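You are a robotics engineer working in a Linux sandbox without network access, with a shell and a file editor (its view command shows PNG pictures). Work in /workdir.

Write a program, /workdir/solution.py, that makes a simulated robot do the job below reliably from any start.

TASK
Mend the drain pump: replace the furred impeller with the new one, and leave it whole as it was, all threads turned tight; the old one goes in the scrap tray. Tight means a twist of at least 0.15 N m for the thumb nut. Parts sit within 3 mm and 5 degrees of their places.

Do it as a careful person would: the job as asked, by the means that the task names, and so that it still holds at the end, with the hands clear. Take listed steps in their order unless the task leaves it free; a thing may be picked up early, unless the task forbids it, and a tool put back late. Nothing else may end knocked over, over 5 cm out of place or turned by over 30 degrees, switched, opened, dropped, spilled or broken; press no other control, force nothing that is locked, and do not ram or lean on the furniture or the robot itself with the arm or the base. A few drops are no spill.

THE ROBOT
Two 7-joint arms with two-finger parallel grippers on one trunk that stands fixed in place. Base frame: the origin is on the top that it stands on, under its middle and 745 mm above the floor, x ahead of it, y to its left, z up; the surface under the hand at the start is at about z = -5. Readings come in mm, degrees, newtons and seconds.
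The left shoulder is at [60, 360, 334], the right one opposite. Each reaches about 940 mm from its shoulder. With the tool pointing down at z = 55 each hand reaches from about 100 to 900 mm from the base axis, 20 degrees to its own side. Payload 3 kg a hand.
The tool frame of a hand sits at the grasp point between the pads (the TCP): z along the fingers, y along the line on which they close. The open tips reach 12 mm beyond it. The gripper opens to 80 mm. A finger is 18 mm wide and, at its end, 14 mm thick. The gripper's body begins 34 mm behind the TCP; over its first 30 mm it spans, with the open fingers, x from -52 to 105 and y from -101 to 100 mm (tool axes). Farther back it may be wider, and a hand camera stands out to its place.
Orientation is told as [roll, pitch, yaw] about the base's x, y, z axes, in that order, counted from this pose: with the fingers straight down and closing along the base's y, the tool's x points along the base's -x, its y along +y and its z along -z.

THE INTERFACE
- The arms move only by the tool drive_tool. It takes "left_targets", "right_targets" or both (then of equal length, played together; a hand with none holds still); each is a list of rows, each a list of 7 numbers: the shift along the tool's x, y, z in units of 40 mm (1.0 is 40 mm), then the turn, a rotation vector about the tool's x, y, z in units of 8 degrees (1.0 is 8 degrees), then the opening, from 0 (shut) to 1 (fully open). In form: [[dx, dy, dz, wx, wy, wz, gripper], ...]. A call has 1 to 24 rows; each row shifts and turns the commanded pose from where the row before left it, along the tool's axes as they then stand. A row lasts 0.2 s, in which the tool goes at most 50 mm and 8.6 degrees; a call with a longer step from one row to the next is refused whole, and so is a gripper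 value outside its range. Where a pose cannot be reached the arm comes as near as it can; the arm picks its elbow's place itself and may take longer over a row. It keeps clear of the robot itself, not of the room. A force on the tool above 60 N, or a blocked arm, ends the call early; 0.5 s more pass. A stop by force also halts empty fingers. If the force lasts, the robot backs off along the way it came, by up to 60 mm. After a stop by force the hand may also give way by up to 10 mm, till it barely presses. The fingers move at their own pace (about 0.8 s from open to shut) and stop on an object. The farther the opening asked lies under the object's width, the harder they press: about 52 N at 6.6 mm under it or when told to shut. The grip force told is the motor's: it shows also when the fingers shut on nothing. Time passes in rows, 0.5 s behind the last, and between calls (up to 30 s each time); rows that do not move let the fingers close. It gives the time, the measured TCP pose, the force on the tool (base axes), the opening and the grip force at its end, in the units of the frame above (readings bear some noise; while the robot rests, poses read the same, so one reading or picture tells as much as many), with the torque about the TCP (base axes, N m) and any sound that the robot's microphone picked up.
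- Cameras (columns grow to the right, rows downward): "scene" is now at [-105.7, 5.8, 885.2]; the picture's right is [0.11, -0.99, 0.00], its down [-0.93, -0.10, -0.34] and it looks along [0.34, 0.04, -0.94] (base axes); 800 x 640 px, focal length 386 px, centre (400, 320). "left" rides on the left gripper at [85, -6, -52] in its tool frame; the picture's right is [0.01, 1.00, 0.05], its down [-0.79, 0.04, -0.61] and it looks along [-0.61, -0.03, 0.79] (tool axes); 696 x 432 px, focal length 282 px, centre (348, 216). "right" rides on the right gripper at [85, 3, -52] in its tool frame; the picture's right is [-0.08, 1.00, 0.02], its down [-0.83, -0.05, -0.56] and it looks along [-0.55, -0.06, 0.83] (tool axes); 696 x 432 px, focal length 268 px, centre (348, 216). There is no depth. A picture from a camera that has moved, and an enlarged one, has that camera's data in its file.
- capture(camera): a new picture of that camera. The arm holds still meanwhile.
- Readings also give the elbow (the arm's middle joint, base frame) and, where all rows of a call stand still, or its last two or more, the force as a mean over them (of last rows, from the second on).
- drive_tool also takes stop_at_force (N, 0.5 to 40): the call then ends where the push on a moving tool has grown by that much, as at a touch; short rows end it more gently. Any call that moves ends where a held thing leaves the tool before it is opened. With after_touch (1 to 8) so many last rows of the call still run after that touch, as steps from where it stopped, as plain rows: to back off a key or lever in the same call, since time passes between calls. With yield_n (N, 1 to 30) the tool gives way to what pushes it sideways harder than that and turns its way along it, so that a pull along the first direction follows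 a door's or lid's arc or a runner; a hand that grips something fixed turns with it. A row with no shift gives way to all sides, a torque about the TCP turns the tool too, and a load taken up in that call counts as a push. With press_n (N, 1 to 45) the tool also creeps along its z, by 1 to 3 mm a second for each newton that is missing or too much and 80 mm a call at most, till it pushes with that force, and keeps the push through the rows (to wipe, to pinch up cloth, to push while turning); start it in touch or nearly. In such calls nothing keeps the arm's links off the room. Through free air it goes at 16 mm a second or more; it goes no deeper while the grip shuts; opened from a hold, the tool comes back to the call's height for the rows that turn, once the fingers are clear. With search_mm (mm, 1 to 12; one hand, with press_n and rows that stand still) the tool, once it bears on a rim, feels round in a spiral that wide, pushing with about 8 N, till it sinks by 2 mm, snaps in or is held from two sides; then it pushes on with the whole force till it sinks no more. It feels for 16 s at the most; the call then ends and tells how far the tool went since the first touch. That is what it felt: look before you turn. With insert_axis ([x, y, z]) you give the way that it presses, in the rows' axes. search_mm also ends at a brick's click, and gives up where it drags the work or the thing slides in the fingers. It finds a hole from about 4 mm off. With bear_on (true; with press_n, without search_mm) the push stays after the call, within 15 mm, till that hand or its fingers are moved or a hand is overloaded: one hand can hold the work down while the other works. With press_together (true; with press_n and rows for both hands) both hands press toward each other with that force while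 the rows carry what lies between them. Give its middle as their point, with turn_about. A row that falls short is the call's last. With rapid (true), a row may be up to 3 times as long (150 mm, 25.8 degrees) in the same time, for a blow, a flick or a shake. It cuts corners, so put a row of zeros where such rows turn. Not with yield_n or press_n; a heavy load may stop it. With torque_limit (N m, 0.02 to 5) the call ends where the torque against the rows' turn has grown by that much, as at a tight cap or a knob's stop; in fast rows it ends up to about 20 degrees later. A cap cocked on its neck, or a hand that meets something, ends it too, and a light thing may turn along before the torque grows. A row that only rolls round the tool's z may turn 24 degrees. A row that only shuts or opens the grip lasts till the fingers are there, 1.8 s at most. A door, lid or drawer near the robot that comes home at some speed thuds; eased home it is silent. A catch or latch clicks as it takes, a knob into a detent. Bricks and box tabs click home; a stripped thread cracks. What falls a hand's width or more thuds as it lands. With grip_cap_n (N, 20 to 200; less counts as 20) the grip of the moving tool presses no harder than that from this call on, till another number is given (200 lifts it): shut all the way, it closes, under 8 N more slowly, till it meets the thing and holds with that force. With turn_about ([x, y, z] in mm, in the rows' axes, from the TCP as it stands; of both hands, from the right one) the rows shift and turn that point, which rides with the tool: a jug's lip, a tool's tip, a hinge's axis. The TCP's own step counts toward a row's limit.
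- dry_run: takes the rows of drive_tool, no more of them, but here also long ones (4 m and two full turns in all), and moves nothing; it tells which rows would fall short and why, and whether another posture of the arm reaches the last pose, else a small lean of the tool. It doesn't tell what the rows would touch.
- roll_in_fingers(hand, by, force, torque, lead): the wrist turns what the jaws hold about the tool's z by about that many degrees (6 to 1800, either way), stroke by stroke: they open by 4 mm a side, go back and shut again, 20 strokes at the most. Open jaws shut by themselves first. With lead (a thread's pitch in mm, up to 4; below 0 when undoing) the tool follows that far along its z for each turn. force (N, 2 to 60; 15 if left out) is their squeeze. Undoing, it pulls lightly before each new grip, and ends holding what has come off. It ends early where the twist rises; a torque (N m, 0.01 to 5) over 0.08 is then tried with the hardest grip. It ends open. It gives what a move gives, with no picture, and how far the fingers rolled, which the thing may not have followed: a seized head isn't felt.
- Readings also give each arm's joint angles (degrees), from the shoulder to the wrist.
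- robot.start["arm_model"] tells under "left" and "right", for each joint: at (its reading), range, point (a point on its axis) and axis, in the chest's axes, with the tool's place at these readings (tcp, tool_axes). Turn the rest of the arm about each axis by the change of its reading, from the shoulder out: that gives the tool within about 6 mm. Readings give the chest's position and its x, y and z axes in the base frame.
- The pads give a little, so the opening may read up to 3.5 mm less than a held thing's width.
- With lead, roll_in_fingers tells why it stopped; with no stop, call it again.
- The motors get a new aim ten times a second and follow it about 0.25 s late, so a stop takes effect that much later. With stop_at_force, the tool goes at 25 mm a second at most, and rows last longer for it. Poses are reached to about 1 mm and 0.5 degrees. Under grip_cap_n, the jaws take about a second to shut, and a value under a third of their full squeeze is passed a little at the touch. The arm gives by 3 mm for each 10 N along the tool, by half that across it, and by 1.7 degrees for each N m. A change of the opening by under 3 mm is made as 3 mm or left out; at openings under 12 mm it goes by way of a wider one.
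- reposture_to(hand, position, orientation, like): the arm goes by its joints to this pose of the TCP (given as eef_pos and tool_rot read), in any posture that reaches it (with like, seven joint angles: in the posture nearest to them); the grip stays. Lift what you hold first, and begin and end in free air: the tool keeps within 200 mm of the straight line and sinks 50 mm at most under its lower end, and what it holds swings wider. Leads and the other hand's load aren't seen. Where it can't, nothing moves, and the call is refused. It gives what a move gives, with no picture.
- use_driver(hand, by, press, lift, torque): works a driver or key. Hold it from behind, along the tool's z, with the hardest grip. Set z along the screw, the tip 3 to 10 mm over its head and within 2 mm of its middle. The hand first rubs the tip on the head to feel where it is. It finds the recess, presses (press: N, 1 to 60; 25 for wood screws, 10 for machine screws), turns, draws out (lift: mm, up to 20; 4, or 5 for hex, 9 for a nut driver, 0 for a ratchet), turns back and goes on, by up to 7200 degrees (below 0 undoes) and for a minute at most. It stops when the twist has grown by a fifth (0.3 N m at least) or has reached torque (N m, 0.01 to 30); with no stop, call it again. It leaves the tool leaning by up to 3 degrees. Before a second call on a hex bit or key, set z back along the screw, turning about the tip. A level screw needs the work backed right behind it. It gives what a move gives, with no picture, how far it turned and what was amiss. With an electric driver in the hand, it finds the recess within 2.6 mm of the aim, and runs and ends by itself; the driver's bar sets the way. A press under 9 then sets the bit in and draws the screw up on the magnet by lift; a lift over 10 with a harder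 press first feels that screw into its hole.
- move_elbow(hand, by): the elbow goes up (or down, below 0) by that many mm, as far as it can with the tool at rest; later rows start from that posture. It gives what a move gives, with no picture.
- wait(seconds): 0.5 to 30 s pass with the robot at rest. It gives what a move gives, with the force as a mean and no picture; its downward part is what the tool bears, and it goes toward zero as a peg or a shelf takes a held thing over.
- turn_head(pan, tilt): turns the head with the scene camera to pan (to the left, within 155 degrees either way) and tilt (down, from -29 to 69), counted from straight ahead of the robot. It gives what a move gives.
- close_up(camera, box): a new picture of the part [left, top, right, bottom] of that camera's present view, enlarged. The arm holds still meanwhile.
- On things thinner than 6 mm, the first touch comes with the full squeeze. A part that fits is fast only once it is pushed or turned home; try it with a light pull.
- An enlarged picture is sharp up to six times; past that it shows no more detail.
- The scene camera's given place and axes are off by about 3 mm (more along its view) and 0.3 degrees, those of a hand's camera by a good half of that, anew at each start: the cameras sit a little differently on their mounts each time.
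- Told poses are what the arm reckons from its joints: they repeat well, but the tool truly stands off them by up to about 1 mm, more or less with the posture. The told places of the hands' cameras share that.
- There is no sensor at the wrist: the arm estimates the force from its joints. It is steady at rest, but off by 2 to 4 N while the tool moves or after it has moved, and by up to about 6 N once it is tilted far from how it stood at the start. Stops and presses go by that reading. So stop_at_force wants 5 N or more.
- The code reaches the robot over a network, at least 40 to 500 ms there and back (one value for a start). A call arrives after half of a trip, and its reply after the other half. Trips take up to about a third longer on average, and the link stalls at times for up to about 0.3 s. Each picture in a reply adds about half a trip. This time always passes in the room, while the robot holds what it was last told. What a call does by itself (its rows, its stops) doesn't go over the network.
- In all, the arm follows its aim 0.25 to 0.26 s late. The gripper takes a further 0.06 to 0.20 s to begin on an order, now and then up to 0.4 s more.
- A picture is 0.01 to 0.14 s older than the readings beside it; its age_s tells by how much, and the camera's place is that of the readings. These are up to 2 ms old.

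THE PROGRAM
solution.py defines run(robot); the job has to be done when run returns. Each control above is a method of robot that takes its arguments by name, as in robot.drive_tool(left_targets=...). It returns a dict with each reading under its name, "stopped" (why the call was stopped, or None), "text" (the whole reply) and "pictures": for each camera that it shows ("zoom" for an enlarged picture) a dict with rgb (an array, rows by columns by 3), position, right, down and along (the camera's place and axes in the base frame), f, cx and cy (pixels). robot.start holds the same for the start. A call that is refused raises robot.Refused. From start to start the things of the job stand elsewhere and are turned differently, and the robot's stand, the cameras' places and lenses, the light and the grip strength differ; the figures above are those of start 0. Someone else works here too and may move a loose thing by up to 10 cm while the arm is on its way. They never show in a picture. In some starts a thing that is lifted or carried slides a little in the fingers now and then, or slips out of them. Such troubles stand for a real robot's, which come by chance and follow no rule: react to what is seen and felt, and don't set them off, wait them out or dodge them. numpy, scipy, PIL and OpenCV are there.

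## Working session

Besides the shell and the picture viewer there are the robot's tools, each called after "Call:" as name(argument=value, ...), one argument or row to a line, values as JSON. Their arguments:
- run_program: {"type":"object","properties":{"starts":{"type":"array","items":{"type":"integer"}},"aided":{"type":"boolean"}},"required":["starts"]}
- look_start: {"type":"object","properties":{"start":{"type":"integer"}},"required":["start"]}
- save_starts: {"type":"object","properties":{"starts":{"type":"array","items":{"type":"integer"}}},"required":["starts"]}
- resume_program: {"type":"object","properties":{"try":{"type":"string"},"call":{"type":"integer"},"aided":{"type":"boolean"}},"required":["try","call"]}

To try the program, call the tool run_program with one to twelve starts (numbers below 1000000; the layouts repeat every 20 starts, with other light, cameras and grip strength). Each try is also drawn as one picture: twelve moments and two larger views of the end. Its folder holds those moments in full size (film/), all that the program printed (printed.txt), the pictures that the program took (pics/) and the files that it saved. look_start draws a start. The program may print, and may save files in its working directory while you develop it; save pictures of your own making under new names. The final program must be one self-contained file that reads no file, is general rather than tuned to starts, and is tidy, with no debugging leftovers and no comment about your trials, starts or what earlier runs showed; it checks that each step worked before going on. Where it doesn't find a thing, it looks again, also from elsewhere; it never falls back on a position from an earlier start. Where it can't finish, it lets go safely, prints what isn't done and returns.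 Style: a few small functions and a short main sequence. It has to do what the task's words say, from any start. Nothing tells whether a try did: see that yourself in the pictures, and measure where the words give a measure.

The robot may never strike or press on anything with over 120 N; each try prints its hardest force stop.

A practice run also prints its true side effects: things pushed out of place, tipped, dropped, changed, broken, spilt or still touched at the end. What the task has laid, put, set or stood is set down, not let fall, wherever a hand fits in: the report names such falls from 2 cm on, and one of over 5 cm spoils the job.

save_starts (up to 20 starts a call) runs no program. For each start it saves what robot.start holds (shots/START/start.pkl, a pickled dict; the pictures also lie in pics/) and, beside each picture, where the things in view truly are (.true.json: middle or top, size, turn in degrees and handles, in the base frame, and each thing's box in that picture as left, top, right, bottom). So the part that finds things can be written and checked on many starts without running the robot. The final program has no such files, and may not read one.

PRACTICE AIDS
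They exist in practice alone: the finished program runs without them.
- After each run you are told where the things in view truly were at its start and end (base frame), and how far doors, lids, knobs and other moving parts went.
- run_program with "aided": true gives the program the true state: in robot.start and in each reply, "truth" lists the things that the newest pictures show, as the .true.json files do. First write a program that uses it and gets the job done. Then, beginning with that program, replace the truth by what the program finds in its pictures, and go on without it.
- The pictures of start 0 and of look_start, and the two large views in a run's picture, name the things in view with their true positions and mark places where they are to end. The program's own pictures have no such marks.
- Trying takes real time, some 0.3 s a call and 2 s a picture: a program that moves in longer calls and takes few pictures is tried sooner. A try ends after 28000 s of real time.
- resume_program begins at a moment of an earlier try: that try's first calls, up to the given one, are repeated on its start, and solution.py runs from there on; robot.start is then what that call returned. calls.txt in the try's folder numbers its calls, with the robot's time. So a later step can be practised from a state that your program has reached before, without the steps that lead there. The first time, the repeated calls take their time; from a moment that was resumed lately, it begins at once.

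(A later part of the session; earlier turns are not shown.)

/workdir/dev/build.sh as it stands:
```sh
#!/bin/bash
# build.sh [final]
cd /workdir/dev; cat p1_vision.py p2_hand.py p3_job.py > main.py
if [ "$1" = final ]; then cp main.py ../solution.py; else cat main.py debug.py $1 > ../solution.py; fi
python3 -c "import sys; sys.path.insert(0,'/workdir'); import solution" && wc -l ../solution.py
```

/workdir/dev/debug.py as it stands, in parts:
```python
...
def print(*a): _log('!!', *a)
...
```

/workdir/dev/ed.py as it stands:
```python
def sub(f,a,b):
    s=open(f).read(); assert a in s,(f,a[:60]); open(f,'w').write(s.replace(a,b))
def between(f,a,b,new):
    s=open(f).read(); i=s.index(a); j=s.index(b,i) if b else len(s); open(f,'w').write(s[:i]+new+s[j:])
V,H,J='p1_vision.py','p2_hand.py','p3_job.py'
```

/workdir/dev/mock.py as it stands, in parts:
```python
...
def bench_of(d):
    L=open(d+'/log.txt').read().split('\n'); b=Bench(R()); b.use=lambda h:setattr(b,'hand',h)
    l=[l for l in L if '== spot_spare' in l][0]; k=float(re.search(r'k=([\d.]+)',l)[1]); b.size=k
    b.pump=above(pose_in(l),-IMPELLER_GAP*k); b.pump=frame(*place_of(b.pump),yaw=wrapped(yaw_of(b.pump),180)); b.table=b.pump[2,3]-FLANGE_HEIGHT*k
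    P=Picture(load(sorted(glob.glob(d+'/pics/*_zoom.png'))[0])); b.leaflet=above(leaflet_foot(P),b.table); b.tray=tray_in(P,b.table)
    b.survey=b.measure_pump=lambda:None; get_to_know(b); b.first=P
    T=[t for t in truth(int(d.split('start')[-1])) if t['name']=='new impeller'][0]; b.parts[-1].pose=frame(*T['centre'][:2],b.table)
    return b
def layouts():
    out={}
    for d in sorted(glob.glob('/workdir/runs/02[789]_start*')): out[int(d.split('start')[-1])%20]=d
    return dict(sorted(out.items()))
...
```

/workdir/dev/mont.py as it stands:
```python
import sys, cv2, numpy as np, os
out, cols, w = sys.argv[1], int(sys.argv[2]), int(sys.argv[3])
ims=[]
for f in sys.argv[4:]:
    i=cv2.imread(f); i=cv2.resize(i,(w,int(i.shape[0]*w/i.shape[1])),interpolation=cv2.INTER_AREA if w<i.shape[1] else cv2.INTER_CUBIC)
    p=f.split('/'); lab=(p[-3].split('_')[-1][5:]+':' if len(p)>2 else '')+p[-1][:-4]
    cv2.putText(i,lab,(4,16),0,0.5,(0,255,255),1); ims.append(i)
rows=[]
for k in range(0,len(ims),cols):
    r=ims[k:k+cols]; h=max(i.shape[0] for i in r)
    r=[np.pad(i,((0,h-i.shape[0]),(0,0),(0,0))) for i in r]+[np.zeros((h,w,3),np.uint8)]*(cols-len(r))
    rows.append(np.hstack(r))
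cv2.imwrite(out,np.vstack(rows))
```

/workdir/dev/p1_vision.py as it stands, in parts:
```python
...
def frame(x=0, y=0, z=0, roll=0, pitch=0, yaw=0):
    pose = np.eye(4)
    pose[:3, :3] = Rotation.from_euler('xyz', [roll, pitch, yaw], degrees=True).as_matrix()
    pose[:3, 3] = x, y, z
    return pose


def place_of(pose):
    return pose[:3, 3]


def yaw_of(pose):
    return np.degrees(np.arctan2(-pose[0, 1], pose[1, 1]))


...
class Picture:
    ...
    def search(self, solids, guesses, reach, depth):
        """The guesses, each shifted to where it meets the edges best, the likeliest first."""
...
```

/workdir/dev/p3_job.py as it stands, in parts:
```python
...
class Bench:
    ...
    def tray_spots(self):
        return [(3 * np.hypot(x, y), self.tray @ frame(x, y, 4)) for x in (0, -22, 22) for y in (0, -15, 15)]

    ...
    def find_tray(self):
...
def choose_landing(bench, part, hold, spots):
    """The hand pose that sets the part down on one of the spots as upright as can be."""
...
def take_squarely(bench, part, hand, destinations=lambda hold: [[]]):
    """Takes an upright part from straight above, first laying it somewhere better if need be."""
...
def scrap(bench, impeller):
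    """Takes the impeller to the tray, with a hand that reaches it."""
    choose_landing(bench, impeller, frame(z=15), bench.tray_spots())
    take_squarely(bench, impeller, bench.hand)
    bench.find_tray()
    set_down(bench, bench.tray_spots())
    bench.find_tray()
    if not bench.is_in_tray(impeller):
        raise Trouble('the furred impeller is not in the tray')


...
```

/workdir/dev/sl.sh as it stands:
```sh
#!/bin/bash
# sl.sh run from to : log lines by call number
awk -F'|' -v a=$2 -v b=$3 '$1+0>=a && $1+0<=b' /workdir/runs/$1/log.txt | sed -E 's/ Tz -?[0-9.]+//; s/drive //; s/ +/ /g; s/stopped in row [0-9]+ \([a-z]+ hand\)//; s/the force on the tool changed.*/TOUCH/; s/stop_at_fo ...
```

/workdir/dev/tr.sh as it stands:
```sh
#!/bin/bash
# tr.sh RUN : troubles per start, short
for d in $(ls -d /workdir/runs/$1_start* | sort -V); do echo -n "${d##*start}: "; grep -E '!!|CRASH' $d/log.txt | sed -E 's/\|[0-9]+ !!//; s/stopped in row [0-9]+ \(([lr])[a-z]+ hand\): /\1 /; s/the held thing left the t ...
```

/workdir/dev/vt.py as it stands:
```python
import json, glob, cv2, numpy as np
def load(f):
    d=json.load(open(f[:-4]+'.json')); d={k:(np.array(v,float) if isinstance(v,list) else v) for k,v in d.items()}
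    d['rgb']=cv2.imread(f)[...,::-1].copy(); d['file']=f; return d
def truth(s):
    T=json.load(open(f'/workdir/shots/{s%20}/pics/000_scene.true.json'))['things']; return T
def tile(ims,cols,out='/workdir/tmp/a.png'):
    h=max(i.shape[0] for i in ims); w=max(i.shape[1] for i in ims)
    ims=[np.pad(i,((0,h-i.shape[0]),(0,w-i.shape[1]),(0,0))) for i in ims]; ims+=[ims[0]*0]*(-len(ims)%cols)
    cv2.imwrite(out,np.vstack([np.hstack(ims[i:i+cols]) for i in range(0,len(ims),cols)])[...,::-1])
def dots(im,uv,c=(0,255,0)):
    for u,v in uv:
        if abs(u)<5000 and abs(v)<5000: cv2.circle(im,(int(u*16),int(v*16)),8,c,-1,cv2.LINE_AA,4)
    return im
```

Call:
run_program(
  starts=[140,141,142,143,144,145,146,148,149,151,154,159],
  aided=false,
)

```text
start 140: the program ran to its end; ended at 1359 s after 419 calls; force stops 1, the hardest at 60 N; side effects: none; picture: runs/043_start140/film.png
truly, at the start (base frame, mm): new impeller middle [101.0, -19.0, 5.0], turned -101.0 degrees; pump housing middle [276.0, 16.0, 81.0], turned -92.0 degrees; thumb nut middle [291.0, 62.0, 91.0], turned -92.0 degrees; thumb nut middle [288.0, -31.0, 92.0], turned 112.0 degrees; scrap tray top [336.0, -115.0, -1.0], turned -8.0 degrees; leaflet middle [536.0, -70.0, 126.0], turned -88.0 degrees; scrap tray middle [336.0, -115.0, 8.0], turned -8.0 degrees
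truly, at the end (base frame, mm): pump housing middle [276.0, 16.0, 81.0], turned -92.0 degrees; thumb nut middle [291.0, 62.0, 91.0], turned -174.0 degrees; thumb nut middle [288.0, -31.0, 91.0], turned 161.0 degrees; furred impeller middle [337.0, -117.0, 9.0], turned -67.0 degrees; scrap tray top [336.0, -115.0, -1.0], turned -8.0 degrees

start 141: the program ran to its end; ended at 1353 s after 477 calls; force stops 0; side effects: none; picture: runs/043_start141/film.png
truly, at the start (base frame, mm): new impeller middle [280.0, -134.0, 2.0], turned 69.0 degrees; pump housing middle [293.0, -24.0, 79.0], turned -97.0 degrees; thumb nut middle [312.0, 22.0, 90.0], turned -97.0 degrees; thumb nut middle [301.0, -73.0, 91.0], turned 28.0 degrees; scrap tray top [286.0, -319.0, -4.0], turned 28.0 degrees; leaflet middle [590.0, 10.0, 134.0], turned -101.0 degrees; scrap tray middle [286.0, -319.0, 4.0], turned 28.0 degrees
truly, at the end (base frame, mm): pump housing middle [293.0, -25.0, 79.0], turned -97.0 degrees; thumb nut middle [312.0, 22.0, 90.0], turned 93.0 degrees; thumb nut middle [301.0, -73.0, 90.0], turned 171.0 degrees; furred impeller middle [285.0, -317.0, 6.0], turned -91.0 degrees; scrap tray top [286.0, -319.0, -4.0], turned 28.0 degrees

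start 142: the program ran to its end; ended at 1251 s after 441 calls; force stops 0; side effects: none; picture: runs/043_start142/film.png
truly, at the start (base frame, mm): new impeller middle [424.0, -50.0, 3.0], turned -148.0 degrees; pump housing middle [323.0, 47.0, 80.0], turned -87.0 degrees; thumb nut middle [334.0, 96.0, 92.0], turned -148.0 degrees; thumb nut middle [339.0, 1.0, 91.0], turned -87.0 degrees; scrap tray top [389.0, -142.0, -3.0], turned -41.0 degrees; leaflet middle [581.0, -50.0, 127.0], turned -86.0 degrees; scrap tray middle [389.0, -142.0, 5.0], turned -41.0 degrees
truly, at the end (base frame, mm): new impeller middle [337.0, 48.0, 68.0], turned -87.0 degrees; pump housing middle [322.0, 47.0, 80.0], turned -87.0 degrees; thumb nut middle [334.0, 96.0, 91.0], turned 121.0 degrees; thumb nut middle [339.0, 1.0, 91.0], turned 178.0 degrees; furred impeller middle [388.0, -143.0, 7.0], turned -130.0 degrees; scrap tray top [390.0, -142.0, -3.0], turned -41.0 degrees

start 143: the program ran to its end; ended at 1249 s after 455 calls; force stops 0; side effects: none; picture: runs/043_start143/film.png
truly, at the start (base frame, mm): new impeller middle [241.0, -131.0, 0.0], turned -58.0 degrees; pump housing middle [236.0, 42.0, 79.0], turned -92.0 degrees; thumb nut middle [251.0, 90.0, 91.0], turned -73.0 degrees; thumb nut middle [248.0, -7.0, 91.0], turned -118.0 degrees; scrap tray top [114.0, -139.0, -6.0], turned 143.0 degrees; leaflet middle [523.0, 51.0, 117.0], turned -88.0 degrees
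truly, at the end (base frame, mm): pump housing middle [236.0, 42.0, 79.0], turned -92.0 degrees; thumb nut middle [251.0, 90.0, 90.0], turned 51.0 degrees; thumb nut middle [248.0, -7.0, 90.0], turned 25.0 degrees; furred impeller middle [115.0, -139.0, 4.0], turned -127.0 degrees; scrap tray top [115.0, -139.0, -6.0], turned 143.0 degrees

start 144: the program ran to its end; ended at 1566 s after 557 calls; force stops 0; side effects: none; picture: runs/043_start144/film.png
truly, at the start (base frame, mm): new impeller middle [225.0, 28.0, 8.0], turned -161.0 degrees; pump housing middle [294.0, 103.0, 84.0], turned -84.0 degrees; thumb nut middle [302.0, 151.0, 95.0], turned -58.0 degrees; thumb nut middle [312.0, 58.0, 95.0], turned -84.0 degrees; scrap tray top [229.0, -129.0, 2.0], turned -76.0 degrees; leaflet middle [563.0, 170.0, 134.0], turned -98.0 degrees; scrap tray middle [229.0, -129.0, 11.0], turned -76.0 degrees
truly, at the end (base frame, mm): pump housing middle [295.0, 103.0, 84.0], turned -84.0 degrees; thumb nut middle [302.0, 151.0, 95.0], turned 88.0 degrees; thumb nut middle [312.0, 58.0, 95.0], turned 0.0 degrees; furred impeller middle [231.0, -128.0, 12.0], turned -106.0 degrees; scrap tray top [229.0, -129.0, 2.0], turned -76.0 degrees; leaflet middle [563.0, 170.0, 134.0], turned -98.0 degrees
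lay_aside: stopped in row 21 (right hand): the held thing left the tool

start 145: the program ran to its end; ended at 3371 s after 1153 calls; force stops 0; side effects: dp worn was dropped, not set down; picture: runs/043_start145/film.png
truly, at the start (base frame, mm): new impeller middle [314.0, -238.0, 9.0], turned -142.0 degrees; pump housing middle [317.0, -33.0, 86.0], turned -96.0 degrees; thumb nut middle [335.0, 13.0, 98.0], turned 146.0 degrees; thumb nut middle [326.0, -81.0, 97.0], turned -96.0 degrees; scrap tray top [219.0, -250.0, 3.0], turned 85.0 degrees; leaflet middle [525.0, -153.0, 135.0], turned -106.0 degrees; scrap tray middle [219.0, -250.0, 11.0], turned 85.0 degrees
truly, at the end (base frame, mm): pump housing middle [317.0, -33.0, 86.0], turned -96.0 degrees; thumb nut middle [335.0, 13.0, 97.0], turned -96.0 degrees; thumb nut middle [326.0, -81.0, 97.0], turned -115.0 degrees; furred impeller middle [-70.0, -269.0, 16.0], turned -34.0 degrees; scrap tray top [219.0, -251.0, 3.0], turned 86.0 degrees; leaflet middle [525.0, -153.0, 135.0], turned -106.0 degrees
lay_aside: stopped in row 23 (right hand): the held thing left the tool
lay_aside: the thumb nut is not where it should be
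lay_aside: the thumb nut is not where it should be
scrap: stopped in row 13 (left hand): the held thing left the tool
scrap: stopped in row 10 (left hand): the held thing left the tool
scrap: the furred impeller is not to be seen
scrap: the furred impeller is not to be seen
scrap: the furred impeller is not to be seen
scrap: the furred impeller is not to be seen
scrap: the furred impeller is not to be seen
scrap: the furred impeller is not to be seen
scrap: the furred impeller is not to be seen
Not done: scrap, furred impeller.
fit_nut: stopped in row 4 (right hand): the held thing left the tool
fit_nut: stopped in row 11 (right hand): the held thing left the tool

start 146: the program ran to its end; ended at 1597 s after 639 calls; force stops 0; side effects: none; picture: runs/043_start146/film.png
truly, at the start (base frame, mm): new impeller middle [149.0, 95.0, 1.0], turned -98.0 degrees; pump housing middle [250.0, 133.0, 77.0], turned -86.0 degrees; thumb nut middle [260.0, 180.0, 88.0], turned 8.0 degrees; thumb nut middle [267.0, 88.0, 89.0], turned 104.0 degrees; scrap tray top [262.0, -154.0, -5.0], turned -22.0 degrees; leaflet middle [582.0, 80.0, 131.0], turned -88.0 degrees
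truly, at the end (base frame, mm): pump housing middle [250.0, 134.0, 77.0], turned -86.0 degrees; thumb nut middle [260.0, 180.0, 87.0], turned 130.0 degrees; thumb nut middle [267.0, 88.0, 87.0], turned -90.0 degrees; furred impeller middle [261.0, -152.0, 5.0], turned 128.0 degrees; scrap tray top [262.0, -154.0, -5.0], turned -22.0 degrees
lay_aside: stopped in row 2 (right hand): the held thing left the tool
lay_aside: out of reach
lay_aside: out of reach

start 148: the program ran to its end; ended at 1320 s after 425 calls; force stops 0; side effects: none; picture: runs/043_start148/film.png
truly, at the start (base frame, mm): new impeller middle [136.0, 121.0, 6.0], turned 162.0 degrees; pump housing middle [260.0, 198.0, 83.0], turned -83.0 degrees; thumb nut middle [267.0, 246.0, 94.0], turned 3.0 degrees; thumb nut middle [278.0, 153.0, 93.0], turned -83.0 degrees; scrap tray top [300.0, 11.0, 0.0], turned -74.0 degrees; leaflet middle [513.0, 337.0, 133.0], turned -87.0 degrees; scrap tray middle [300.0, 11.0, 9.0], turned -74.0 degrees
truly, at the end (base frame, mm): pump housing middle [260.0, 199.0, 83.0], turned -83.0 degrees; thumb nut middle [267.0, 246.0, 93.0], turned 173.0 degrees; thumb nut middle [278.0, 153.0, 93.0], turned 47.0 degrees; furred impeller middle [300.0, 11.0, 10.0], turned -104.0 degrees; scrap tray top [300.0, 11.0, 0.0], turned -74.0 degrees; leaflet middle [513.0, 337.0, 133.0], turned -87.0 degrees

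start 149: the program ran to its end; ended at 1153 s after 451 calls; force stops 0; side effects: none; picture: runs/043_start149/film.png
truly, at the start (base frame, mm): new impeller middle [322.0, -60.0, 3.0], turned -173.0 degrees; pump housing middle [297.0, 117.0, 83.0], turned -91.0 degrees; thumb nut middle [311.0, 166.0, 95.0], turned -159.0 degrees; thumb nut middle [310.0, 68.0, 94.0], turned -91.0 degrees; scrap tray top [348.0, -200.0, -3.0], turned -94.0 degrees; leaflet middle [581.0, 48.0, 133.0], turned -107.0 degrees; scrap tray middle [348.0, -200.0, 6.0], turned -94.0 degrees
truly, at the end (base frame, mm): pump housing middle [297.0, 116.0, 83.0], turned -91.0 degrees; thumb nut middle [311.0, 166.0, 94.0], turned 155.0 degrees; thumb nut middle [310.0, 68.0, 94.0], turned 54.0 degrees; furred impeller middle [348.0, -199.0, 7.0], turned -124.0 degrees; scrap tray top [348.0, -200.0, -3.0], turned -94.0 degrees

start 151: the program ran to its end; ended at 1501 s after 489 calls; force stops 0; side effects: none; picture: runs/043_start151/film.png
truly, at the start (base frame, mm): new impeller middle [275.0, -162.0, 4.0], turned -96.0 degrees; pump housing middle [240.0, 6.0, 84.0], turned -97.0 degrees; thumb nut middle [259.0, 53.0, 95.0], turned -97.0 degrees; thumb nut middle [248.0, -44.0, 96.0], turned 71.0 degrees; scrap tray top [136.0, -217.0, -2.0], turned -97.0 degrees; leaflet middle [518.0, -45.0, 118.0], turned -107.0 degrees
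truly, at the end (base frame, mm): pump housing middle [240.0, 6.0, 84.0], turned -97.0 degrees; thumb nut middle [259.0, 53.0, 95.0], turned 154.0 degrees; thumb nut middle [248.0, -44.0, 95.0], turned -161.0 degrees; furred impeller middle [139.0, -194.0, 8.0], turned -97.0 degrees; scrap tray top [137.0, -218.0, -2.0], turned -97.0 degrees

start 154: the program ran to its end; ended at 1378 s after 475 calls; force stops 0; side effects: none; picture: runs/043_start154/film.png
truly, at the start (base frame, mm): new impeller middle [316.0, -285.0, 4.0], turned 68.0 degrees; pump housing middle [292.0, 46.0, 82.0], turned -89.0 degrees; thumb nut middle [305.0, 93.0, 93.0], turned 166.0 degrees; thumb nut middle [306.0, -1.0, 93.0], turned 24.0 degrees; scrap tray top [437.0, -247.0, -2.0], turned -78.0 degrees; leaflet middle [622.0, 63.0, 128.0], turned -94.0 degrees; scrap tray middle [437.0, -247.0, 7.0], turned -78.0 degrees
truly, at the end (base frame, mm): pump housing middle [293.0, 46.0, 81.0], turned -90.0 degrees; thumb nut middle [305.0, 93.0, 92.0], turned -151.0 degrees; thumb nut middle [306.0, -1.0, 92.0], turned 20.0 degrees; furred impeller middle [436.0, -246.0, 8.0], turned -139.0 degrees; scrap tray top [437.0, -247.0, -2.0], turned -78.0 degrees

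start 159: the program ran to its end; ended at 1412 s after 461 calls; force stops 1, the hardest at 60 N; side effects: none; picture: runs/043_start159/film.png
truly, at the start (base frame, mm): new impeller middle [152.0, -76.0, 3.0], turned -101.0 degrees; pump housing middle [231.0, 77.0, 80.0], turned -97.0 degrees; thumb nut middle [249.0, 122.0, 92.0], turned -148.0 degrees; thumb nut middle [238.0, 29.0, 90.0], turned -97.0 degrees; scrap tray top [282.0, -162.0, -3.0], turned -50.0 degrees; leaflet middle [503.0, 118.0, 123.0], turned -77.0 degrees
truly, at the end (base frame, mm): pump housing middle [231.0, 77.0, 80.0], turned -97.0 degrees; thumb nut middle [249.0, 122.0, 91.0], turned 129.0 degrees; thumb nut middle [238.0, 29.0, 91.0], turned 142.0 degrees; furred impeller middle [283.0, -161.0, 7.0], turned -111.0 degrees; scrap tray top [282.0, -162.0, -3.0], turned -50.0 degrees; leaflet middle [503.0, 118.0, 123.0], turned -77.0 degrees
```

```bash
cd /workdir; cp solution.py dev/old/main_043.py; python3 - <<'E'
import json,glob
d='/workdir/runs/043_start145'
fs=sorted(glob.glob(d+'/pics/*_zoom.json'),key=lambda f:int(f.split('/')[-1].split('_')[0]))
print(list(json.load(open(fs[0])).keys()))
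out=[]
for f in fs[38:80]:
    j=json.load(open(f)); p=j.get('position') or j.get('camera',{}).get('position')
    out.append(f.split('/')[-1][:3]+str([round(v) for v in p]).replace(' ',''))
print(' '.join(out))
E
dev/sl.sh 037_start105 56 100 | grep -E ' m[0-9]|!!|\*' | cut -c1-150
```

```text
['position', 'right', 'down', 'along', 'f', 'cx', 'cy', 'age_s']
225[-100,0,890] 233[312,104,159] 234[312,104,159] 239[286,-109,207] 244[278,-104,195] 247[278,-103,160] 264[278,-102,218] 271[205,106,98] 277[206,106,144] 287[273,63,484] 299[286,38,193] 303[293,41,168] 306[293,41,133] 319[214,-163,241] 320[214,-163,241] 335[240,-44,429] 348[286,38,235] 352[258,115,228] 357[283,11,278] 361[281,-41,217] 369[-100,0,890] 376[237,-74,163] 377[237,-73,163] 381[281,-61,128] 387[261,-89,121] 390[259,-80,88] 393[260,-84,102] 399[217,-50,88] 402[217,-58,122] 408[217,-35,127] 412[217,-35,126] 418[137,-103,102] 421[138,-103,68] 428[216,-164,242] 429[216,-164,242] 453[290,6,438] 458[406,-73,284] 462[403,119,229] 467[183,-64,229] 471[512,-35,268] 479[-100,0,890] 486[327,-26,217]
56|274 m11 thumb n(held) 0.69 [325.1 -82.4 119.0]y-11.8t0.4 d[0.1 -0.0 0.2] c0.71
60|284 * r [219.8 58.1 48.8] [-0.1 0.1 90.1] F[1 1 1] gap 0.0 : the held thing left the tool 
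60|284 !! lay_aside: : the held thing left the tool
78|315 m12 thumb n 0.80 [220.4 60.7 -2.2]y9.9t0.3 d[-1.3 -0.3 -0.7] c0.96
79|315 m13 thumb n 0.82 [220.3 60.7 -2.3]y0.4t0.2 d[-0.0 0.0 -0.0] c0.96
84|335 m14 thumb n 0.04 [226.3 57.6 -9.0]y-0.0t1.5 d[6.0 -3.1 -6.8] c0.00
84|335 !! lay_aside: the thumb nut is not where it should be
91|342 m15 thumb n 0.01 [229.1 64.7 5.0]y0.0t5.1 d[8.8 4.0 7.2] c0.00
```

```bash
cd /workdir/dev; cat > /tmp/e.py <<'E'
from ed import *
sub(J,"""    choose_landing(bench, impeller, frame(z=15), bench.tray_spots())
    take_squarely(bench, impeller, bench.hand)
    bench.find_tray()
""","""    bench.find_tray()
    choose_landing(bench, impeller, frame(z=15), bench.tray_spots())
    take_squarely(bench, impeller, bench.hand)
""")
E
PYTHONPATH=.:$PYTHONPATH python3 /tmp/e.py; grep -n "self.held\|bench.held" p3_job.py | cut -c1-150; ./build.sh
```

```text
132:        self.held = self.hold = self.pump = self.tray = self.leaflet = self.first_overview = None
137:        return [part for part in self.parts if part not in (but, self.held) and part.pose is not None]
149:        load = [solid.moved(inv(self.hold)) for solid in self.held.solids] if self.held else []
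191:        if hand.posture is RESTING or (abs(hand.reading('joint angles')[2]) > 40 and not self.held):
232:        gaps = [(self.hand.gap if self.held else part.pinch[0]) + SPARE_OPENING] if part else [0, 40, 80]
234:        hands = [self.hand] if self.held else hands or self.hands
331:            self.hand.grip(0 if self.held else 80)
448:    bench.held, bench.hold = part, hold
454:    part, hand = bench.held, bench.hand
475:    hand, part, bench.held = bench.hand, bench.held, None
496:    part, hand = bench.held, bench.hand
512:    part = bench.held
528:            if not bench.held or bench.hand.gap < 3 or not bench.hand.creep(bench.held.travel + 10, FIRM):
530:            return set_down(bench, bench.free_spots(bench.held))
531:    hand, part = bench.hand, bench.held
1231 ../solution.py
```

Call:
run_program(
  starts=[160,161,162,163,164,165,167,170,171,172,176,178],
  aided=false,
)

```text
start 160: the program ran to its end; ended at 1377 s after 422 calls; force stops 0; side effects: none; picture: runs/044_start160/film.png
truly, at the start (base frame, mm): new impeller middle [101.0, -19.0, 5.0], turned -101.0 degrees; pump housing middle [276.0, 16.0, 81.0], turned -92.0 degrees; thumb nut middle [291.0, 62.0, 91.0], turned -92.0 degrees; thumb nut middle [288.0, -31.0, 92.0], turned 112.0 degrees; scrap tray top [336.0, -115.0, -1.0], turned -8.0 degrees; leaflet middle [536.0, -70.0, 126.0], turned -88.0 degrees; scrap tray middle [336.0, -115.0, 8.0], turned -8.0 degrees
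truly, at the end (base frame, mm): pump housing middle [276.0, 16.0, 81.0], turned -92.0 degrees; thumb nut middle [291.0, 62.0, 91.0], turned -167.0 degrees; thumb nut middle [288.0, -31.0, 91.0], turned 164.0 degrees; furred impeller middle [336.0, -116.0, 9.0], turned -67.0 degrees; scrap tray top [336.0, -115.0, -1.0], turned -8.0 degrees

start 161: the program ran to its end; ended at 2247 s after 840 calls; force stops 0; side effects: none; picture: runs/044_start161/film.png
truly, at the start (base frame, mm): new impeller middle [280.0, -134.0, 2.0], turned 69.0 degrees; pump housing middle [293.0, -24.0, 79.0], turned -97.0 degrees; thumb nut middle [312.0, 22.0, 90.0], turned -97.0 degrees; thumb nut middle [301.0, -73.0, 91.0], turned 28.0 degrees; scrap tray top [286.0, -319.0, -4.0], turned 28.0 degrees; leaflet middle [590.0, 10.0, 134.0], turned -101.0 degrees; scrap tray middle [286.0, -319.0, 4.0], turned 28.0 degrees
truly, at the end (base frame, mm): pump housing middle [293.0, -25.0, 79.0], turned -97.0 degrees; thumb nut middle [312.0, 22.0, 90.0], turned 67.0 degrees; thumb nut middle [301.0, -73.0, 90.0], turned 180.0 degrees; furred impeller middle [286.0, -317.0, 6.0], turned -91.0 degrees; scrap tray top [286.0, -319.0, -4.0], turned 28.0 degrees

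start 162: the program ran to its end; ended at 1411 s after 460 calls; force stops 0; side effects: none; picture: runs/044_start162/film.png
truly, at the start (base frame, mm): new impeller middle [424.0, -50.0, 3.0], turned -148.0 degrees; pump housing middle [323.0, 47.0, 80.0], turned -87.0 degrees; thumb nut middle [334.0, 96.0, 92.0], turned -148.0 degrees; thumb nut middle [339.0, 1.0, 91.0], turned -87.0 degrees; scrap tray top [389.0, -142.0, -3.0], turned -41.0 degrees; leaflet middle [581.0, -50.0, 127.0], turned -86.0 degrees; scrap tray middle [389.0, -142.0, 5.0], turned -41.0 degrees
truly, at the end (base frame, mm): new impeller middle [336.0, 48.0, 68.0], turned -86.0 degrees; pump housing middle [323.0, 48.0, 80.0], turned -87.0 degrees; thumb nut middle [334.0, 96.0, 91.0], turned 130.0 degrees; thumb nut middle [339.0, 1.0, 91.0], turned -178.0 degrees; furred impeller middle [390.0, -143.0, 7.0], turned -131.0 degrees; scrap tray top [390.0, -142.0, -3.0], turned -41.0 degrees

start 163: the program ran to its end; ended at 1163 s after 450 calls; force stops 0; side effects: none; picture: runs/044_start163/film.png
truly, at the start (base frame, mm): new impeller middle [241.0, -131.0, 0.0], turned -58.0 degrees; pump housing middle [236.0, 42.0, 79.0], turned -92.0 degrees; thumb nut middle [251.0, 90.0, 91.0], turned -73.0 degrees; thumb nut middle [248.0, -7.0, 91.0], turned -118.0 degrees; scrap tray top [114.0, -139.0, -6.0], turned 143.0 degrees; leaflet middle [523.0, 51.0, 117.0], turned -88.0 degrees
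truly, at the end (base frame, mm): pump housing middle [236.0, 41.0, 79.0], turned -92.0 degrees; thumb nut middle [251.0, 90.0, 90.0], turned 72.0 degrees; thumb nut middle [248.0, -7.0, 90.0], turned -68.0 degrees; furred impeller middle [115.0, -137.0, 4.0], turned -128.0 degrees; scrap tray top [115.0, -139.0, -6.0], turned 143.0 degrees

start 164: the program ran to its end; ended at 1129 s after 445 calls; force stops 0; side effects: none; picture: runs/044_start164/film.png
truly, at the start (base frame, mm): new impeller middle [225.0, 28.0, 8.0], turned -161.0 degrees; pump housing middle [294.0, 103.0, 84.0], turned -84.0 degrees; thumb nut middle [302.0, 151.0, 95.0], turned -58.0 degrees; thumb nut middle [312.0, 58.0, 95.0], turned -84.0 degrees; scrap tray top [229.0, -129.0, 2.0], turned -76.0 degrees; leaflet middle [563.0, 170.0, 134.0], turned -98.0 degrees
truly, at the end (base frame, mm): pump housing middle [294.0, 103.0, 84.0], turned -84.0 degrees; thumb nut middle [302.0, 151.0, 95.0], turned 61.0 degrees; thumb nut middle [312.0, 58.0, 95.0], turned -161.0 degrees; furred impeller middle [228.0, -127.0, 12.0], turned -107.0 degrees; scrap tray top [229.0, -130.0, 2.0], turned -76.0 degrees; leaflet middle [563.0, 170.0, 134.0], turned -98.0 degrees

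start 165: the program ran to its end; ended at 1414 s after 465 calls; force stops 0; side effects: none; picture: runs/044_start165/film.png
truly, at the start (base frame, mm): new impeller middle [314.0, -238.0, 9.0], turned -142.0 degrees; pump housing middle [317.0, -33.0, 86.0], turned -96.0 degrees; thumb nut middle [335.0, 13.0, 98.0], turned 146.0 degrees; thumb nut middle [326.0, -81.0, 97.0], turned -96.0 degrees; scrap tray top [219.0, -250.0, 3.0], turned 85.0 degrees; leaflet middle [525.0, -153.0, 135.0], turned -106.0 degrees
truly, at the end (base frame, mm): pump housing middle [317.0, -33.0, 86.0], turned -96.0 degrees; thumb nut middle [335.0, 13.0, 97.0], turned 131.0 degrees; thumb nut middle [326.0, -81.0, 97.0], turned -113.0 degrees; furred impeller middle [221.0, -249.0, 13.0], turned -125.0 degrees; scrap tray top [219.0, -250.0, 3.0], turned 85.0 degrees; leaflet middle [525.0, -153.0, 135.0], turned -106.0 degrees

start 167: the program ran to its end; ended at 1207 s after 451 calls; force stops 0; side effects: none; picture: runs/044_start167/film.png
truly, at the start (base frame, mm): new impeller middle [80.0, -139.0, 1.0], turned 11.0 degrees; pump housing middle [225.0, 21.0, 81.0], turned -90.0 degrees; thumb nut middle [239.0, 71.0, 93.0], turned -108.0 degrees; thumb nut middle [239.0, -28.0, 94.0], turned -143.0 degrees; scrap tray top [342.0, -145.0, -5.0], turned 116.0 degrees; leaflet middle [546.0, -32.0, 123.0], turned -98.0 degrees; scrap tray middle [342.0, -145.0, 3.0], turned 116.0 degrees
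truly, at the end (base frame, mm): pump housing middle [224.0, 21.0, 81.0], turned -90.0 degrees; thumb nut middle [239.0, 71.0, 93.0], turned -153.0 degrees; thumb nut middle [239.0, -28.0, 93.0], turned 161.0 degrees; furred impeller middle [342.0, -145.0, 5.0], turned -123.0 degrees; scrap tray top [342.0, -145.0, -5.0], turned 116.0 degrees

start 170: the program ran to its end; ended at 933 s after 936 calls; force stops 0; side effects: none; picture: runs/044_start170/film.png
truly, at the start (base frame, mm): new impeller middle [379.0, -89.0, 7.0], turned 17.0 degrees; pump housing middle [304.0, 64.0, 84.0], turned -84.0 degrees; thumb nut middle [313.0, 113.0, 95.0], turned 120.0 degrees; thumb nut middle [322.0, 18.0, 96.0], turned -142.0 degrees; scrap tray top [259.0, -141.0, 1.0], turned -53.0 degrees; leaflet middle [569.0, 73.0, 137.0], turned -81.0 degrees
truly, at the end (base frame, mm): new impeller middle [379.0, -89.0, 7.0], turned 17.0 degrees; pump housing middle [304.0, 64.0, 84.0], turned -84.0 degrees; thumb nut middle [169.0, 301.0, 8.0], turned 11.0 degrees; thumb nut middle [430.0, -59.0, 3.0], turned 15.0 degrees; scrap tray top [259.0, -141.0, 1.0], turned -53.0 degrees

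start 171: the program ran to its end; ended at 1308 s after 484 calls; force stops 0; side effects: none; picture: runs/044_start171/film.png
truly, at the start (base frame, mm): new impeller middle [275.0, -162.0, 4.0], turned -96.0 degrees; pump housing middle [240.0, 6.0, 84.0], turned -97.0 degrees; thumb nut middle [259.0, 53.0, 95.0], turned -97.0 degrees; thumb nut middle [248.0, -44.0, 96.0], turned 71.0 degrees; scrap tray top [136.0, -217.0, -2.0], turned -97.0 degrees; leaflet middle [518.0, -45.0, 118.0], turned -107.0 degrees
truly, at the end (base frame, mm): pump housing middle [240.0, 6.0, 84.0], turned -97.0 degrees; thumb nut middle [259.0, 53.0, 95.0], turned 161.0 degrees; thumb nut middle [248.0, -44.0, 95.0], turned -163.0 degrees; furred impeller middle [139.0, -194.0, 8.0], turned -98.0 degrees; scrap tray top [137.0, -217.0, -2.0], turned -97.0 degrees

start 172: the program ran to its end; ended at 1332 s after 438 calls; force stops 0; side effects: none; picture: runs/044_start172/film.png
truly, at the start (base frame, mm): new impeller middle [87.0, 167.0, 8.0], turned -123.0 degrees; pump housing middle [299.0, 188.0, 86.0], turned -90.0 degrees; thumb nut middle [313.0, 235.0, 96.0], turned -90.0 degrees; thumb nut middle [312.0, 140.0, 96.0], turned -90.0 degrees; scrap tray top [301.0, -52.0, 2.0], turned 177.0 degrees; leaflet middle [609.0, 84.0, 128.0], turned -83.0 degrees; scrap tray middle [301.0, -52.0, 11.0], turned 177.0 degrees
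truly, at the end (base frame, mm): pump housing middle [299.0, 187.0, 86.0], turned -90.0 degrees; thumb nut middle [313.0, 235.0, 97.0], turned -172.0 degrees; thumb nut middle [312.0, 140.0, 96.0], turned 178.0 degrees; furred impeller middle [303.0, -53.0, 12.0], turned -92.0 degrees; scrap tray top [301.0, -52.0, 2.0], turned 177.0 degrees

start 176: the program ran to its end; ended at 1186 s after 414 calls; force stops 0; side effects: none; picture: runs/044_start176/film.png
truly, at the start (base frame, mm): new impeller middle [208.0, -44.0, 2.0], turned 92.0 degrees; pump housing middle [276.0, 81.0, 79.0], turned -93.0 degrees; thumb nut middle [293.0, 128.0, 90.0], turned 1.0 degrees; thumb nut middle [287.0, 33.0, 90.0], turned 18.0 degrees; scrap tray top [320.0, -155.0, -4.0], turned 128.0 degrees; leaflet middle [578.0, 53.0, 133.0], turned -91.0 degrees; scrap tray middle [320.0, -155.0, 4.0], turned 128.0 degrees
truly, at the end (base frame, mm): pump housing middle [277.0, 82.0, 79.0], turned -93.0 degrees; thumb nut middle [293.0, 128.0, 90.0], turned 41.0 degrees; thumb nut middle [287.0, 33.0, 90.0], turned 37.0 degrees; furred impeller middle [318.0, -157.0, 6.0], turned -112.0 degrees; scrap tray top [320.0, -155.0, -4.0], turned 128.0 degrees

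start 178: the program ran to its end; ended at 1578 s after 580 calls; force stops 0; side effects: none; picture: runs/044_start178/film.png
truly, at the start (base frame, mm): new impeller middle [288.0, -66.0, 3.0], turned 20.0 degrees; pump housing middle [317.0, 138.0, 79.0], turned -86.0 degrees; thumb nut middle [327.0, 186.0, 90.0], turned -60.0 degrees; thumb nut middle [333.0, 93.0, 90.0], turned -86.0 degrees; scrap tray top [388.0, -82.0, -3.0], turned 110.0 degrees; leaflet middle [571.0, 232.0, 134.0], turned -71.0 degrees; scrap tray middle [388.0, -82.0, 6.0], turned 110.0 degrees
truly, at the end (base frame, mm): pump housing middle [317.0, 138.0, 79.0], turned -86.0 degrees; thumb nut middle [327.0, 186.0, 90.0], turned -92.0 degrees; thumb nut middle [333.0, 93.0, 90.0], turned 79.0 degrees; furred impeller middle [388.0, -83.0, 7.0], turned -100.0 degrees; scrap tray top [388.0, -82.0, -3.0], turned 110.0 degrees; leaflet middle [571.0, 232.0, 134.0], turned -71.0 degrees
```

```bash
cd /workdir; dev/tr.sh 044 | cut -c1-420 | grep ';'; dev/sl.sh 044_start170 90 330 | grep -E ' m[0-9]|==|!!|held thing|dry|turn_' | cut -c1-150 | awk '/dry/{if(d++>0)next} !/dry/{if(d>1)print "   ("d" dry)"; d=0} {print}' | head -26
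```

```text
161: ; 95 r SLIP+++; 548 fit_impeller: r SLIP
170: ; 99 r SLIP; 214 no hand has room to grip nut+++++++; 932 Not done: lay_aside, nut.; 932 Not done: lay_aside, housing.
178: ; 98 r SLIP+; 187 l SLIP
91|442 m18 thumb n 0.62 [314.6 111.5 98.6]y5.4t0.4 d[0.4 -0.2 5.4] c0.81
95|446 m19 thumb n(held) 0.70 [314.0 111.4 116.9]y11.4t0.4 d[0.2 -0.2 -0.3] c0.87
99|456 * r [309.9 202.3 153.1] [0.1 0.0 74.4] F[-2 1 -1] gap 0.0 : the held thing left the tool heard: thud
99|456 !! lay_aside: : the held thing left the tool
106|462 m20 thumb n 0.45 [315.4 101.2 93.0]y152.0t90.2 d[1.6 -10.7 -0.2] c-0.00
110|480 m21 thumb n 0.09 [302.2 129.6 76.1]y0.8t25.3 d[-8.8 -10.3 -13.1] c-0.00
114|499 m22 thumb n 0.51 [314.1 99.7 89.1]y159.2t90.0 d[-2.5 15.6 -0.1] c-0.00
119|525 turn_ r [505.1 -380.0 430.2] [-0.2 -0.2 -0.1] F[-2 2 -2] gap 80.1 
125|532 dry right hand would fall short: row 2, 3, 4 (row 2: the arm would meet the other arm; short by 41.0 mm and 4.0 degrees; another postu
   (15 dry)
144|544 m23 thumb n 0.72 [172.0 294.0 8.2]y100.8t89.0 d[2.0 -12.0 11.0] c0.94
145|544 m24 thumb n 0.71 [171.9 293.9 8.2]y-79.1t89.2 d[-0.0 -0.1 0.0] c0.94
146|544 dry right hand would fall short: row 1, 2, 3, 4, 5, 6 (row 1: the arm would meet the other arm; short by 75.0 mm and 45.0 degrees; ano
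   (64 dry)
214|569 !! lay_aside: no hand has room to grip the thumb nut
218|589 dry right hand would fall short: row 2, 3, 4, 5 (row 2: the arm would meet the other arm; short by 50.0 mm and 4.0 degrees; another po
   (21 dry)
247|607 m25 thumb n 0.71 [172.1 293.7 8.3]y-79.1t89.5 d[0.2 -0.2 0.1] c0.94
248|607 dry right hand would fall short: row 1, 2, 3, 4, 5, 6 (row 1: the arm would meet the other arm; short by 73.0 mm and 45.0 degrees; ano
   (64 dry)
316|619 !! lay_aside: no hand has room to grip the thumb nut
320|639 dry right hand would fall short: row 2, 3, 4, 5 (row 2: the arm would meet the other arm; short by 49.0 mm and 4.0 degrees; another po
```

```bash
cd /workdir; dev/sl.sh 044_start170 146 214 | grep dry | sed -E 's/.*dry ([a-z])[a-z]+ hand would fall short: row ([0-9, ]*) \(row [0-9]+: the arm would meet the ([^;]*); short by ([0-9]+).*/\1:\2:\3:\4/; s/, //g; s/other arm/A/; s/robot.s body/B/' | cut -c1-40 | tr '\n' ' '; python3 dev/mont.py /tmp/w6.png 2 640 runs/044_start170/m024.jpg $(ls runs/044_start170/pics/*_scene.png | tail -1)
```

```text
r:123456:A:75 r:234567:A:158 r:234567:A:158 r:234567:A:140 r:234567:A:140 r:234567:A:115 r:234567:A:158 r:234567:A:115 r:234567:A:141 r:234567:A:73 r:234567:A:73 r:234567:A:115 r:234567:B:68 r:234567:B:68 r:234567:A:73 r:234567:B:55 r:234567:B:68 r:234567:B:57 r:234567:B:55 r:23456:B:26 r:23456:B:26 r:23456:B:26 r:234567:A:158 r:234567:A:158 r:234567:A:140 r:234567:A:140 r:234567:A:115 r:234567:A:158 r:234567:A:115 r:234567:A:141 r:234567:A:73 r:234567:A:73 r:234567:A:115 r:234567:B:68 r:234567:B:68 r:234567:A:73 r:234567:B:55 r:234567:B:68 r:234567:B:57 r:234567:B:55 r:23456:B:26 r:23456:B:26 r:23456:B:26 r:234567:A:158 r:234567:A:158 r:234567:A:140 r:234567:A:140 r:234567:A:115 r:234567:A:158 r:234567:A:115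 r:234567:A:141 r:234567:A:73 r:234567:A:73 r:234567:A:115 r:234567:B:68 r:234567:B:68 r:234567:A:73 r:234567:B:55 r:234567:B:68 r:234567:B:57 r:234567:B:55 r:23456:B:26 r:23456:B:26 r:23456:B:26 
```

View /tmp/w6.png

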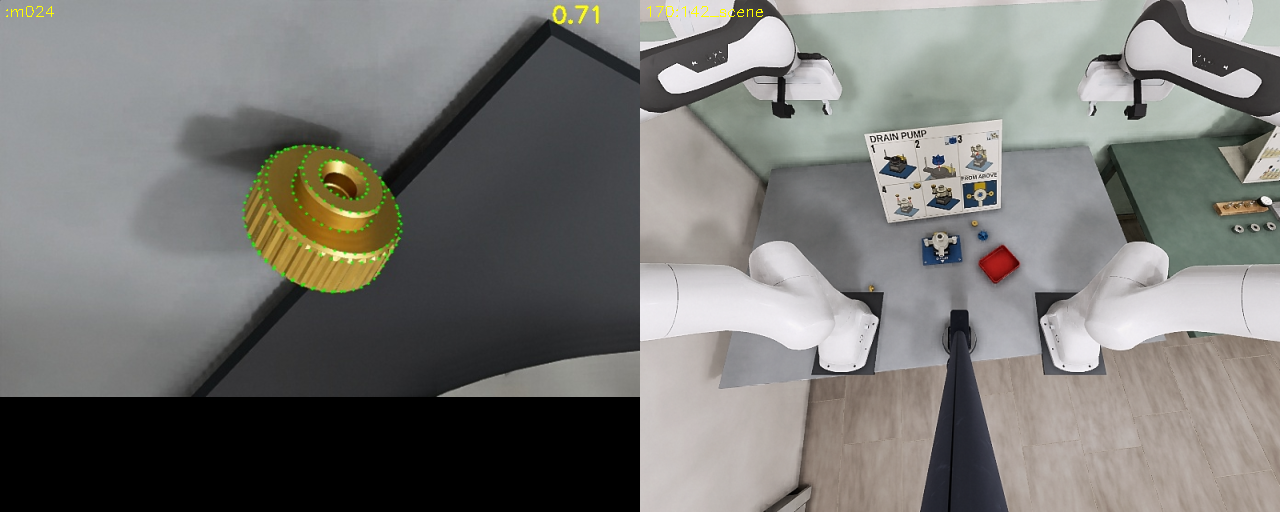

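```bash
cd /workdir; cat > dev/slips.py <<'E'
import re,glob,sys,numpy as np
rows=[]
for f in sorted(glob.glob('/workdir/runs/0[2-9]*/log.txt')):
    if int(f.split('/')[-2][:3])<int(sys.argv[1]): continue
    L=open(f).read().split('\n'); who=None
    for i,l in enumerate(L):
        m=re.search(r' m\d+ (.{7})\(held\)',l)
        if m: who=m[1]
        if 'held thing left' in l and '!!' not in l and who:
            p=np.array(re.search(r'\[([^\]]*)\]',l)[1].split(),float)
            for k in L[i+1:i+900]:
                m=re.search(r' m\d+ '+re.escape(who)+r' (0\.\d+) \[([^\]]*)\]y[-\d.]+t([\d.]+).* c(0\.\d+)',k)
                if m and float(m[1])>.55 and float(m[4])>.45:
                    q=np.array(m[2].split(),float); rows.append((who,p[2],np.linalg.norm((q-p)[:2]),float(m[3]))); break
            else: rows.append((who,p[2],999,0))
for w in sorted({r[0] for r in rows}):
    print(w,' '.join(f'{r[1]:.0f}>{r[2]:.0f}/{r[3]:.0f}' for r in sorted(rows) if r[0]==w))
E
python3 dev/slips.py 36
```

```text
furred  153>6/0 271>999/0
housing 20>999/0 99>72/126 122>5/0 139>13/0 155>26/0 178>1/0 183>49/0
new imp 26>5/0 147>27/0
thumb n 18>9/180 21>3/0 49>3/0 67>18/2 70>3/179 73>123/180 82>1/0 92>101/179 105>8/0 108>46/1 111>71/179 112>6/1 126>5/1 128>157/180 145>41/179 145>261/3 147>7/0 148>188/180 150>20/179 153>166/89 173>144/179 178>216/1 193>11/3 210>999/0 212>42/160 223>86/180 230>101/179 244>155/0 270>26/0
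```

```bash
cd /workdir/dev; nproc; cat > /tmp/t.py <<'E'
from mock import *
R_=[]
for s,d in layouts().items():
    b=bench_of(d); I=inv(b.pump); L=I@b.leaflet
    R_.append([*place_of(b.pump)[:2],yaw_of(b.pump),*place_of(L)[:2],yaw_of(L),*place_of(I@b.tray)[:2],*place_of(I@b.parts[-1].pose)[:2],b.size])
R_=np.array(R_); np.save('layouts.npy',R_); np.set_printoptions(suppress=True,linewidth=150)
print('pump x y yaw | leaflet x y yaw | tray x y | imp x y'); print(R_[:,:10].round().astype(int))
E
PYTHONPATH=.:$PYTHONPATH python3 /tmp/t.py
```

```text
2
pump x y yaw | leaflet x y yaw | tray x y | imp x y
[[ 289   16   -2  155  -87    4   53 -131 -186  -42]
 [ 306  -26   -7  167   85   -5    9 -283  -13 -110]
 [ 337   48    3  138 -113    0   40 -191   81 -104]
 [ 250   42   -2  184   13    3 -123 -183   -3 -173]
 [ 307  105    6  168   63  -14 -105 -223  -90  -68]
 [ 332  -34   -6  103  -86  -10  -92 -229    4 -205]
 [ 264  134    4  212  -74   -3  -23 -284 -118  -30]
 [ 239   22    0  204  -37   -8   97 -164 -159 -161]
 [ 273  200    7  156  115   -4    5 -192 -145  -62]
 [ 311  117   -1  171  -45  -17   39 -321   14 -176]
 [ 318   65    6  152  -21    4  -75 -195   46 -159]
 [ 254    5   -7  173    1  -11  -94 -231   41 -163]
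 [ 313  188    0  205 -110    6  -13 -238 -226  -22]
 [ 191   28    6  224    7   -6   76 -213  -56 -194]
 [ 306   46    1  210   25   -5  120 -287    6 -331]
 [ 292   90   -6  141  -48   10  -87 -194   34 -168]
 [ 290   81   -3  181  -13    2   40 -229  -75 -130]
 [ 204  166    1  184  -88    0   46 -217  -57 -164]
 [ 330  139    4  149   49   15   44 -224  -55 -201]
 [ 244   76   -7  160   33   20   63 -236  -74 -161]]
```

```bash
cd /workdir && cat dev/build.sh && dev/build.sh final && wc -l solution.py && diff solution.py dev/old/main_043.py; python3 -m pyflakes solution.py 2>/dev/null | head
```

```text
#!/bin/bash
# build.sh [final]
cd /workdir/dev; cat p1_vision.py p2_hand.py p3_job.py > main.py
if [ "$1" = final ]; then cp main.py ../solution.py; else cat main.py debug.py $1 > ../solution.py; fi
python3 -c "import sys; sys.path.insert(0,'/workdir'); import solution" && wc -l ../solution.py
1174 ../solution.py
1174 solution.py
1082d1081
<     bench.find_tray()
1084a1084
>     bench.find_tray()
```

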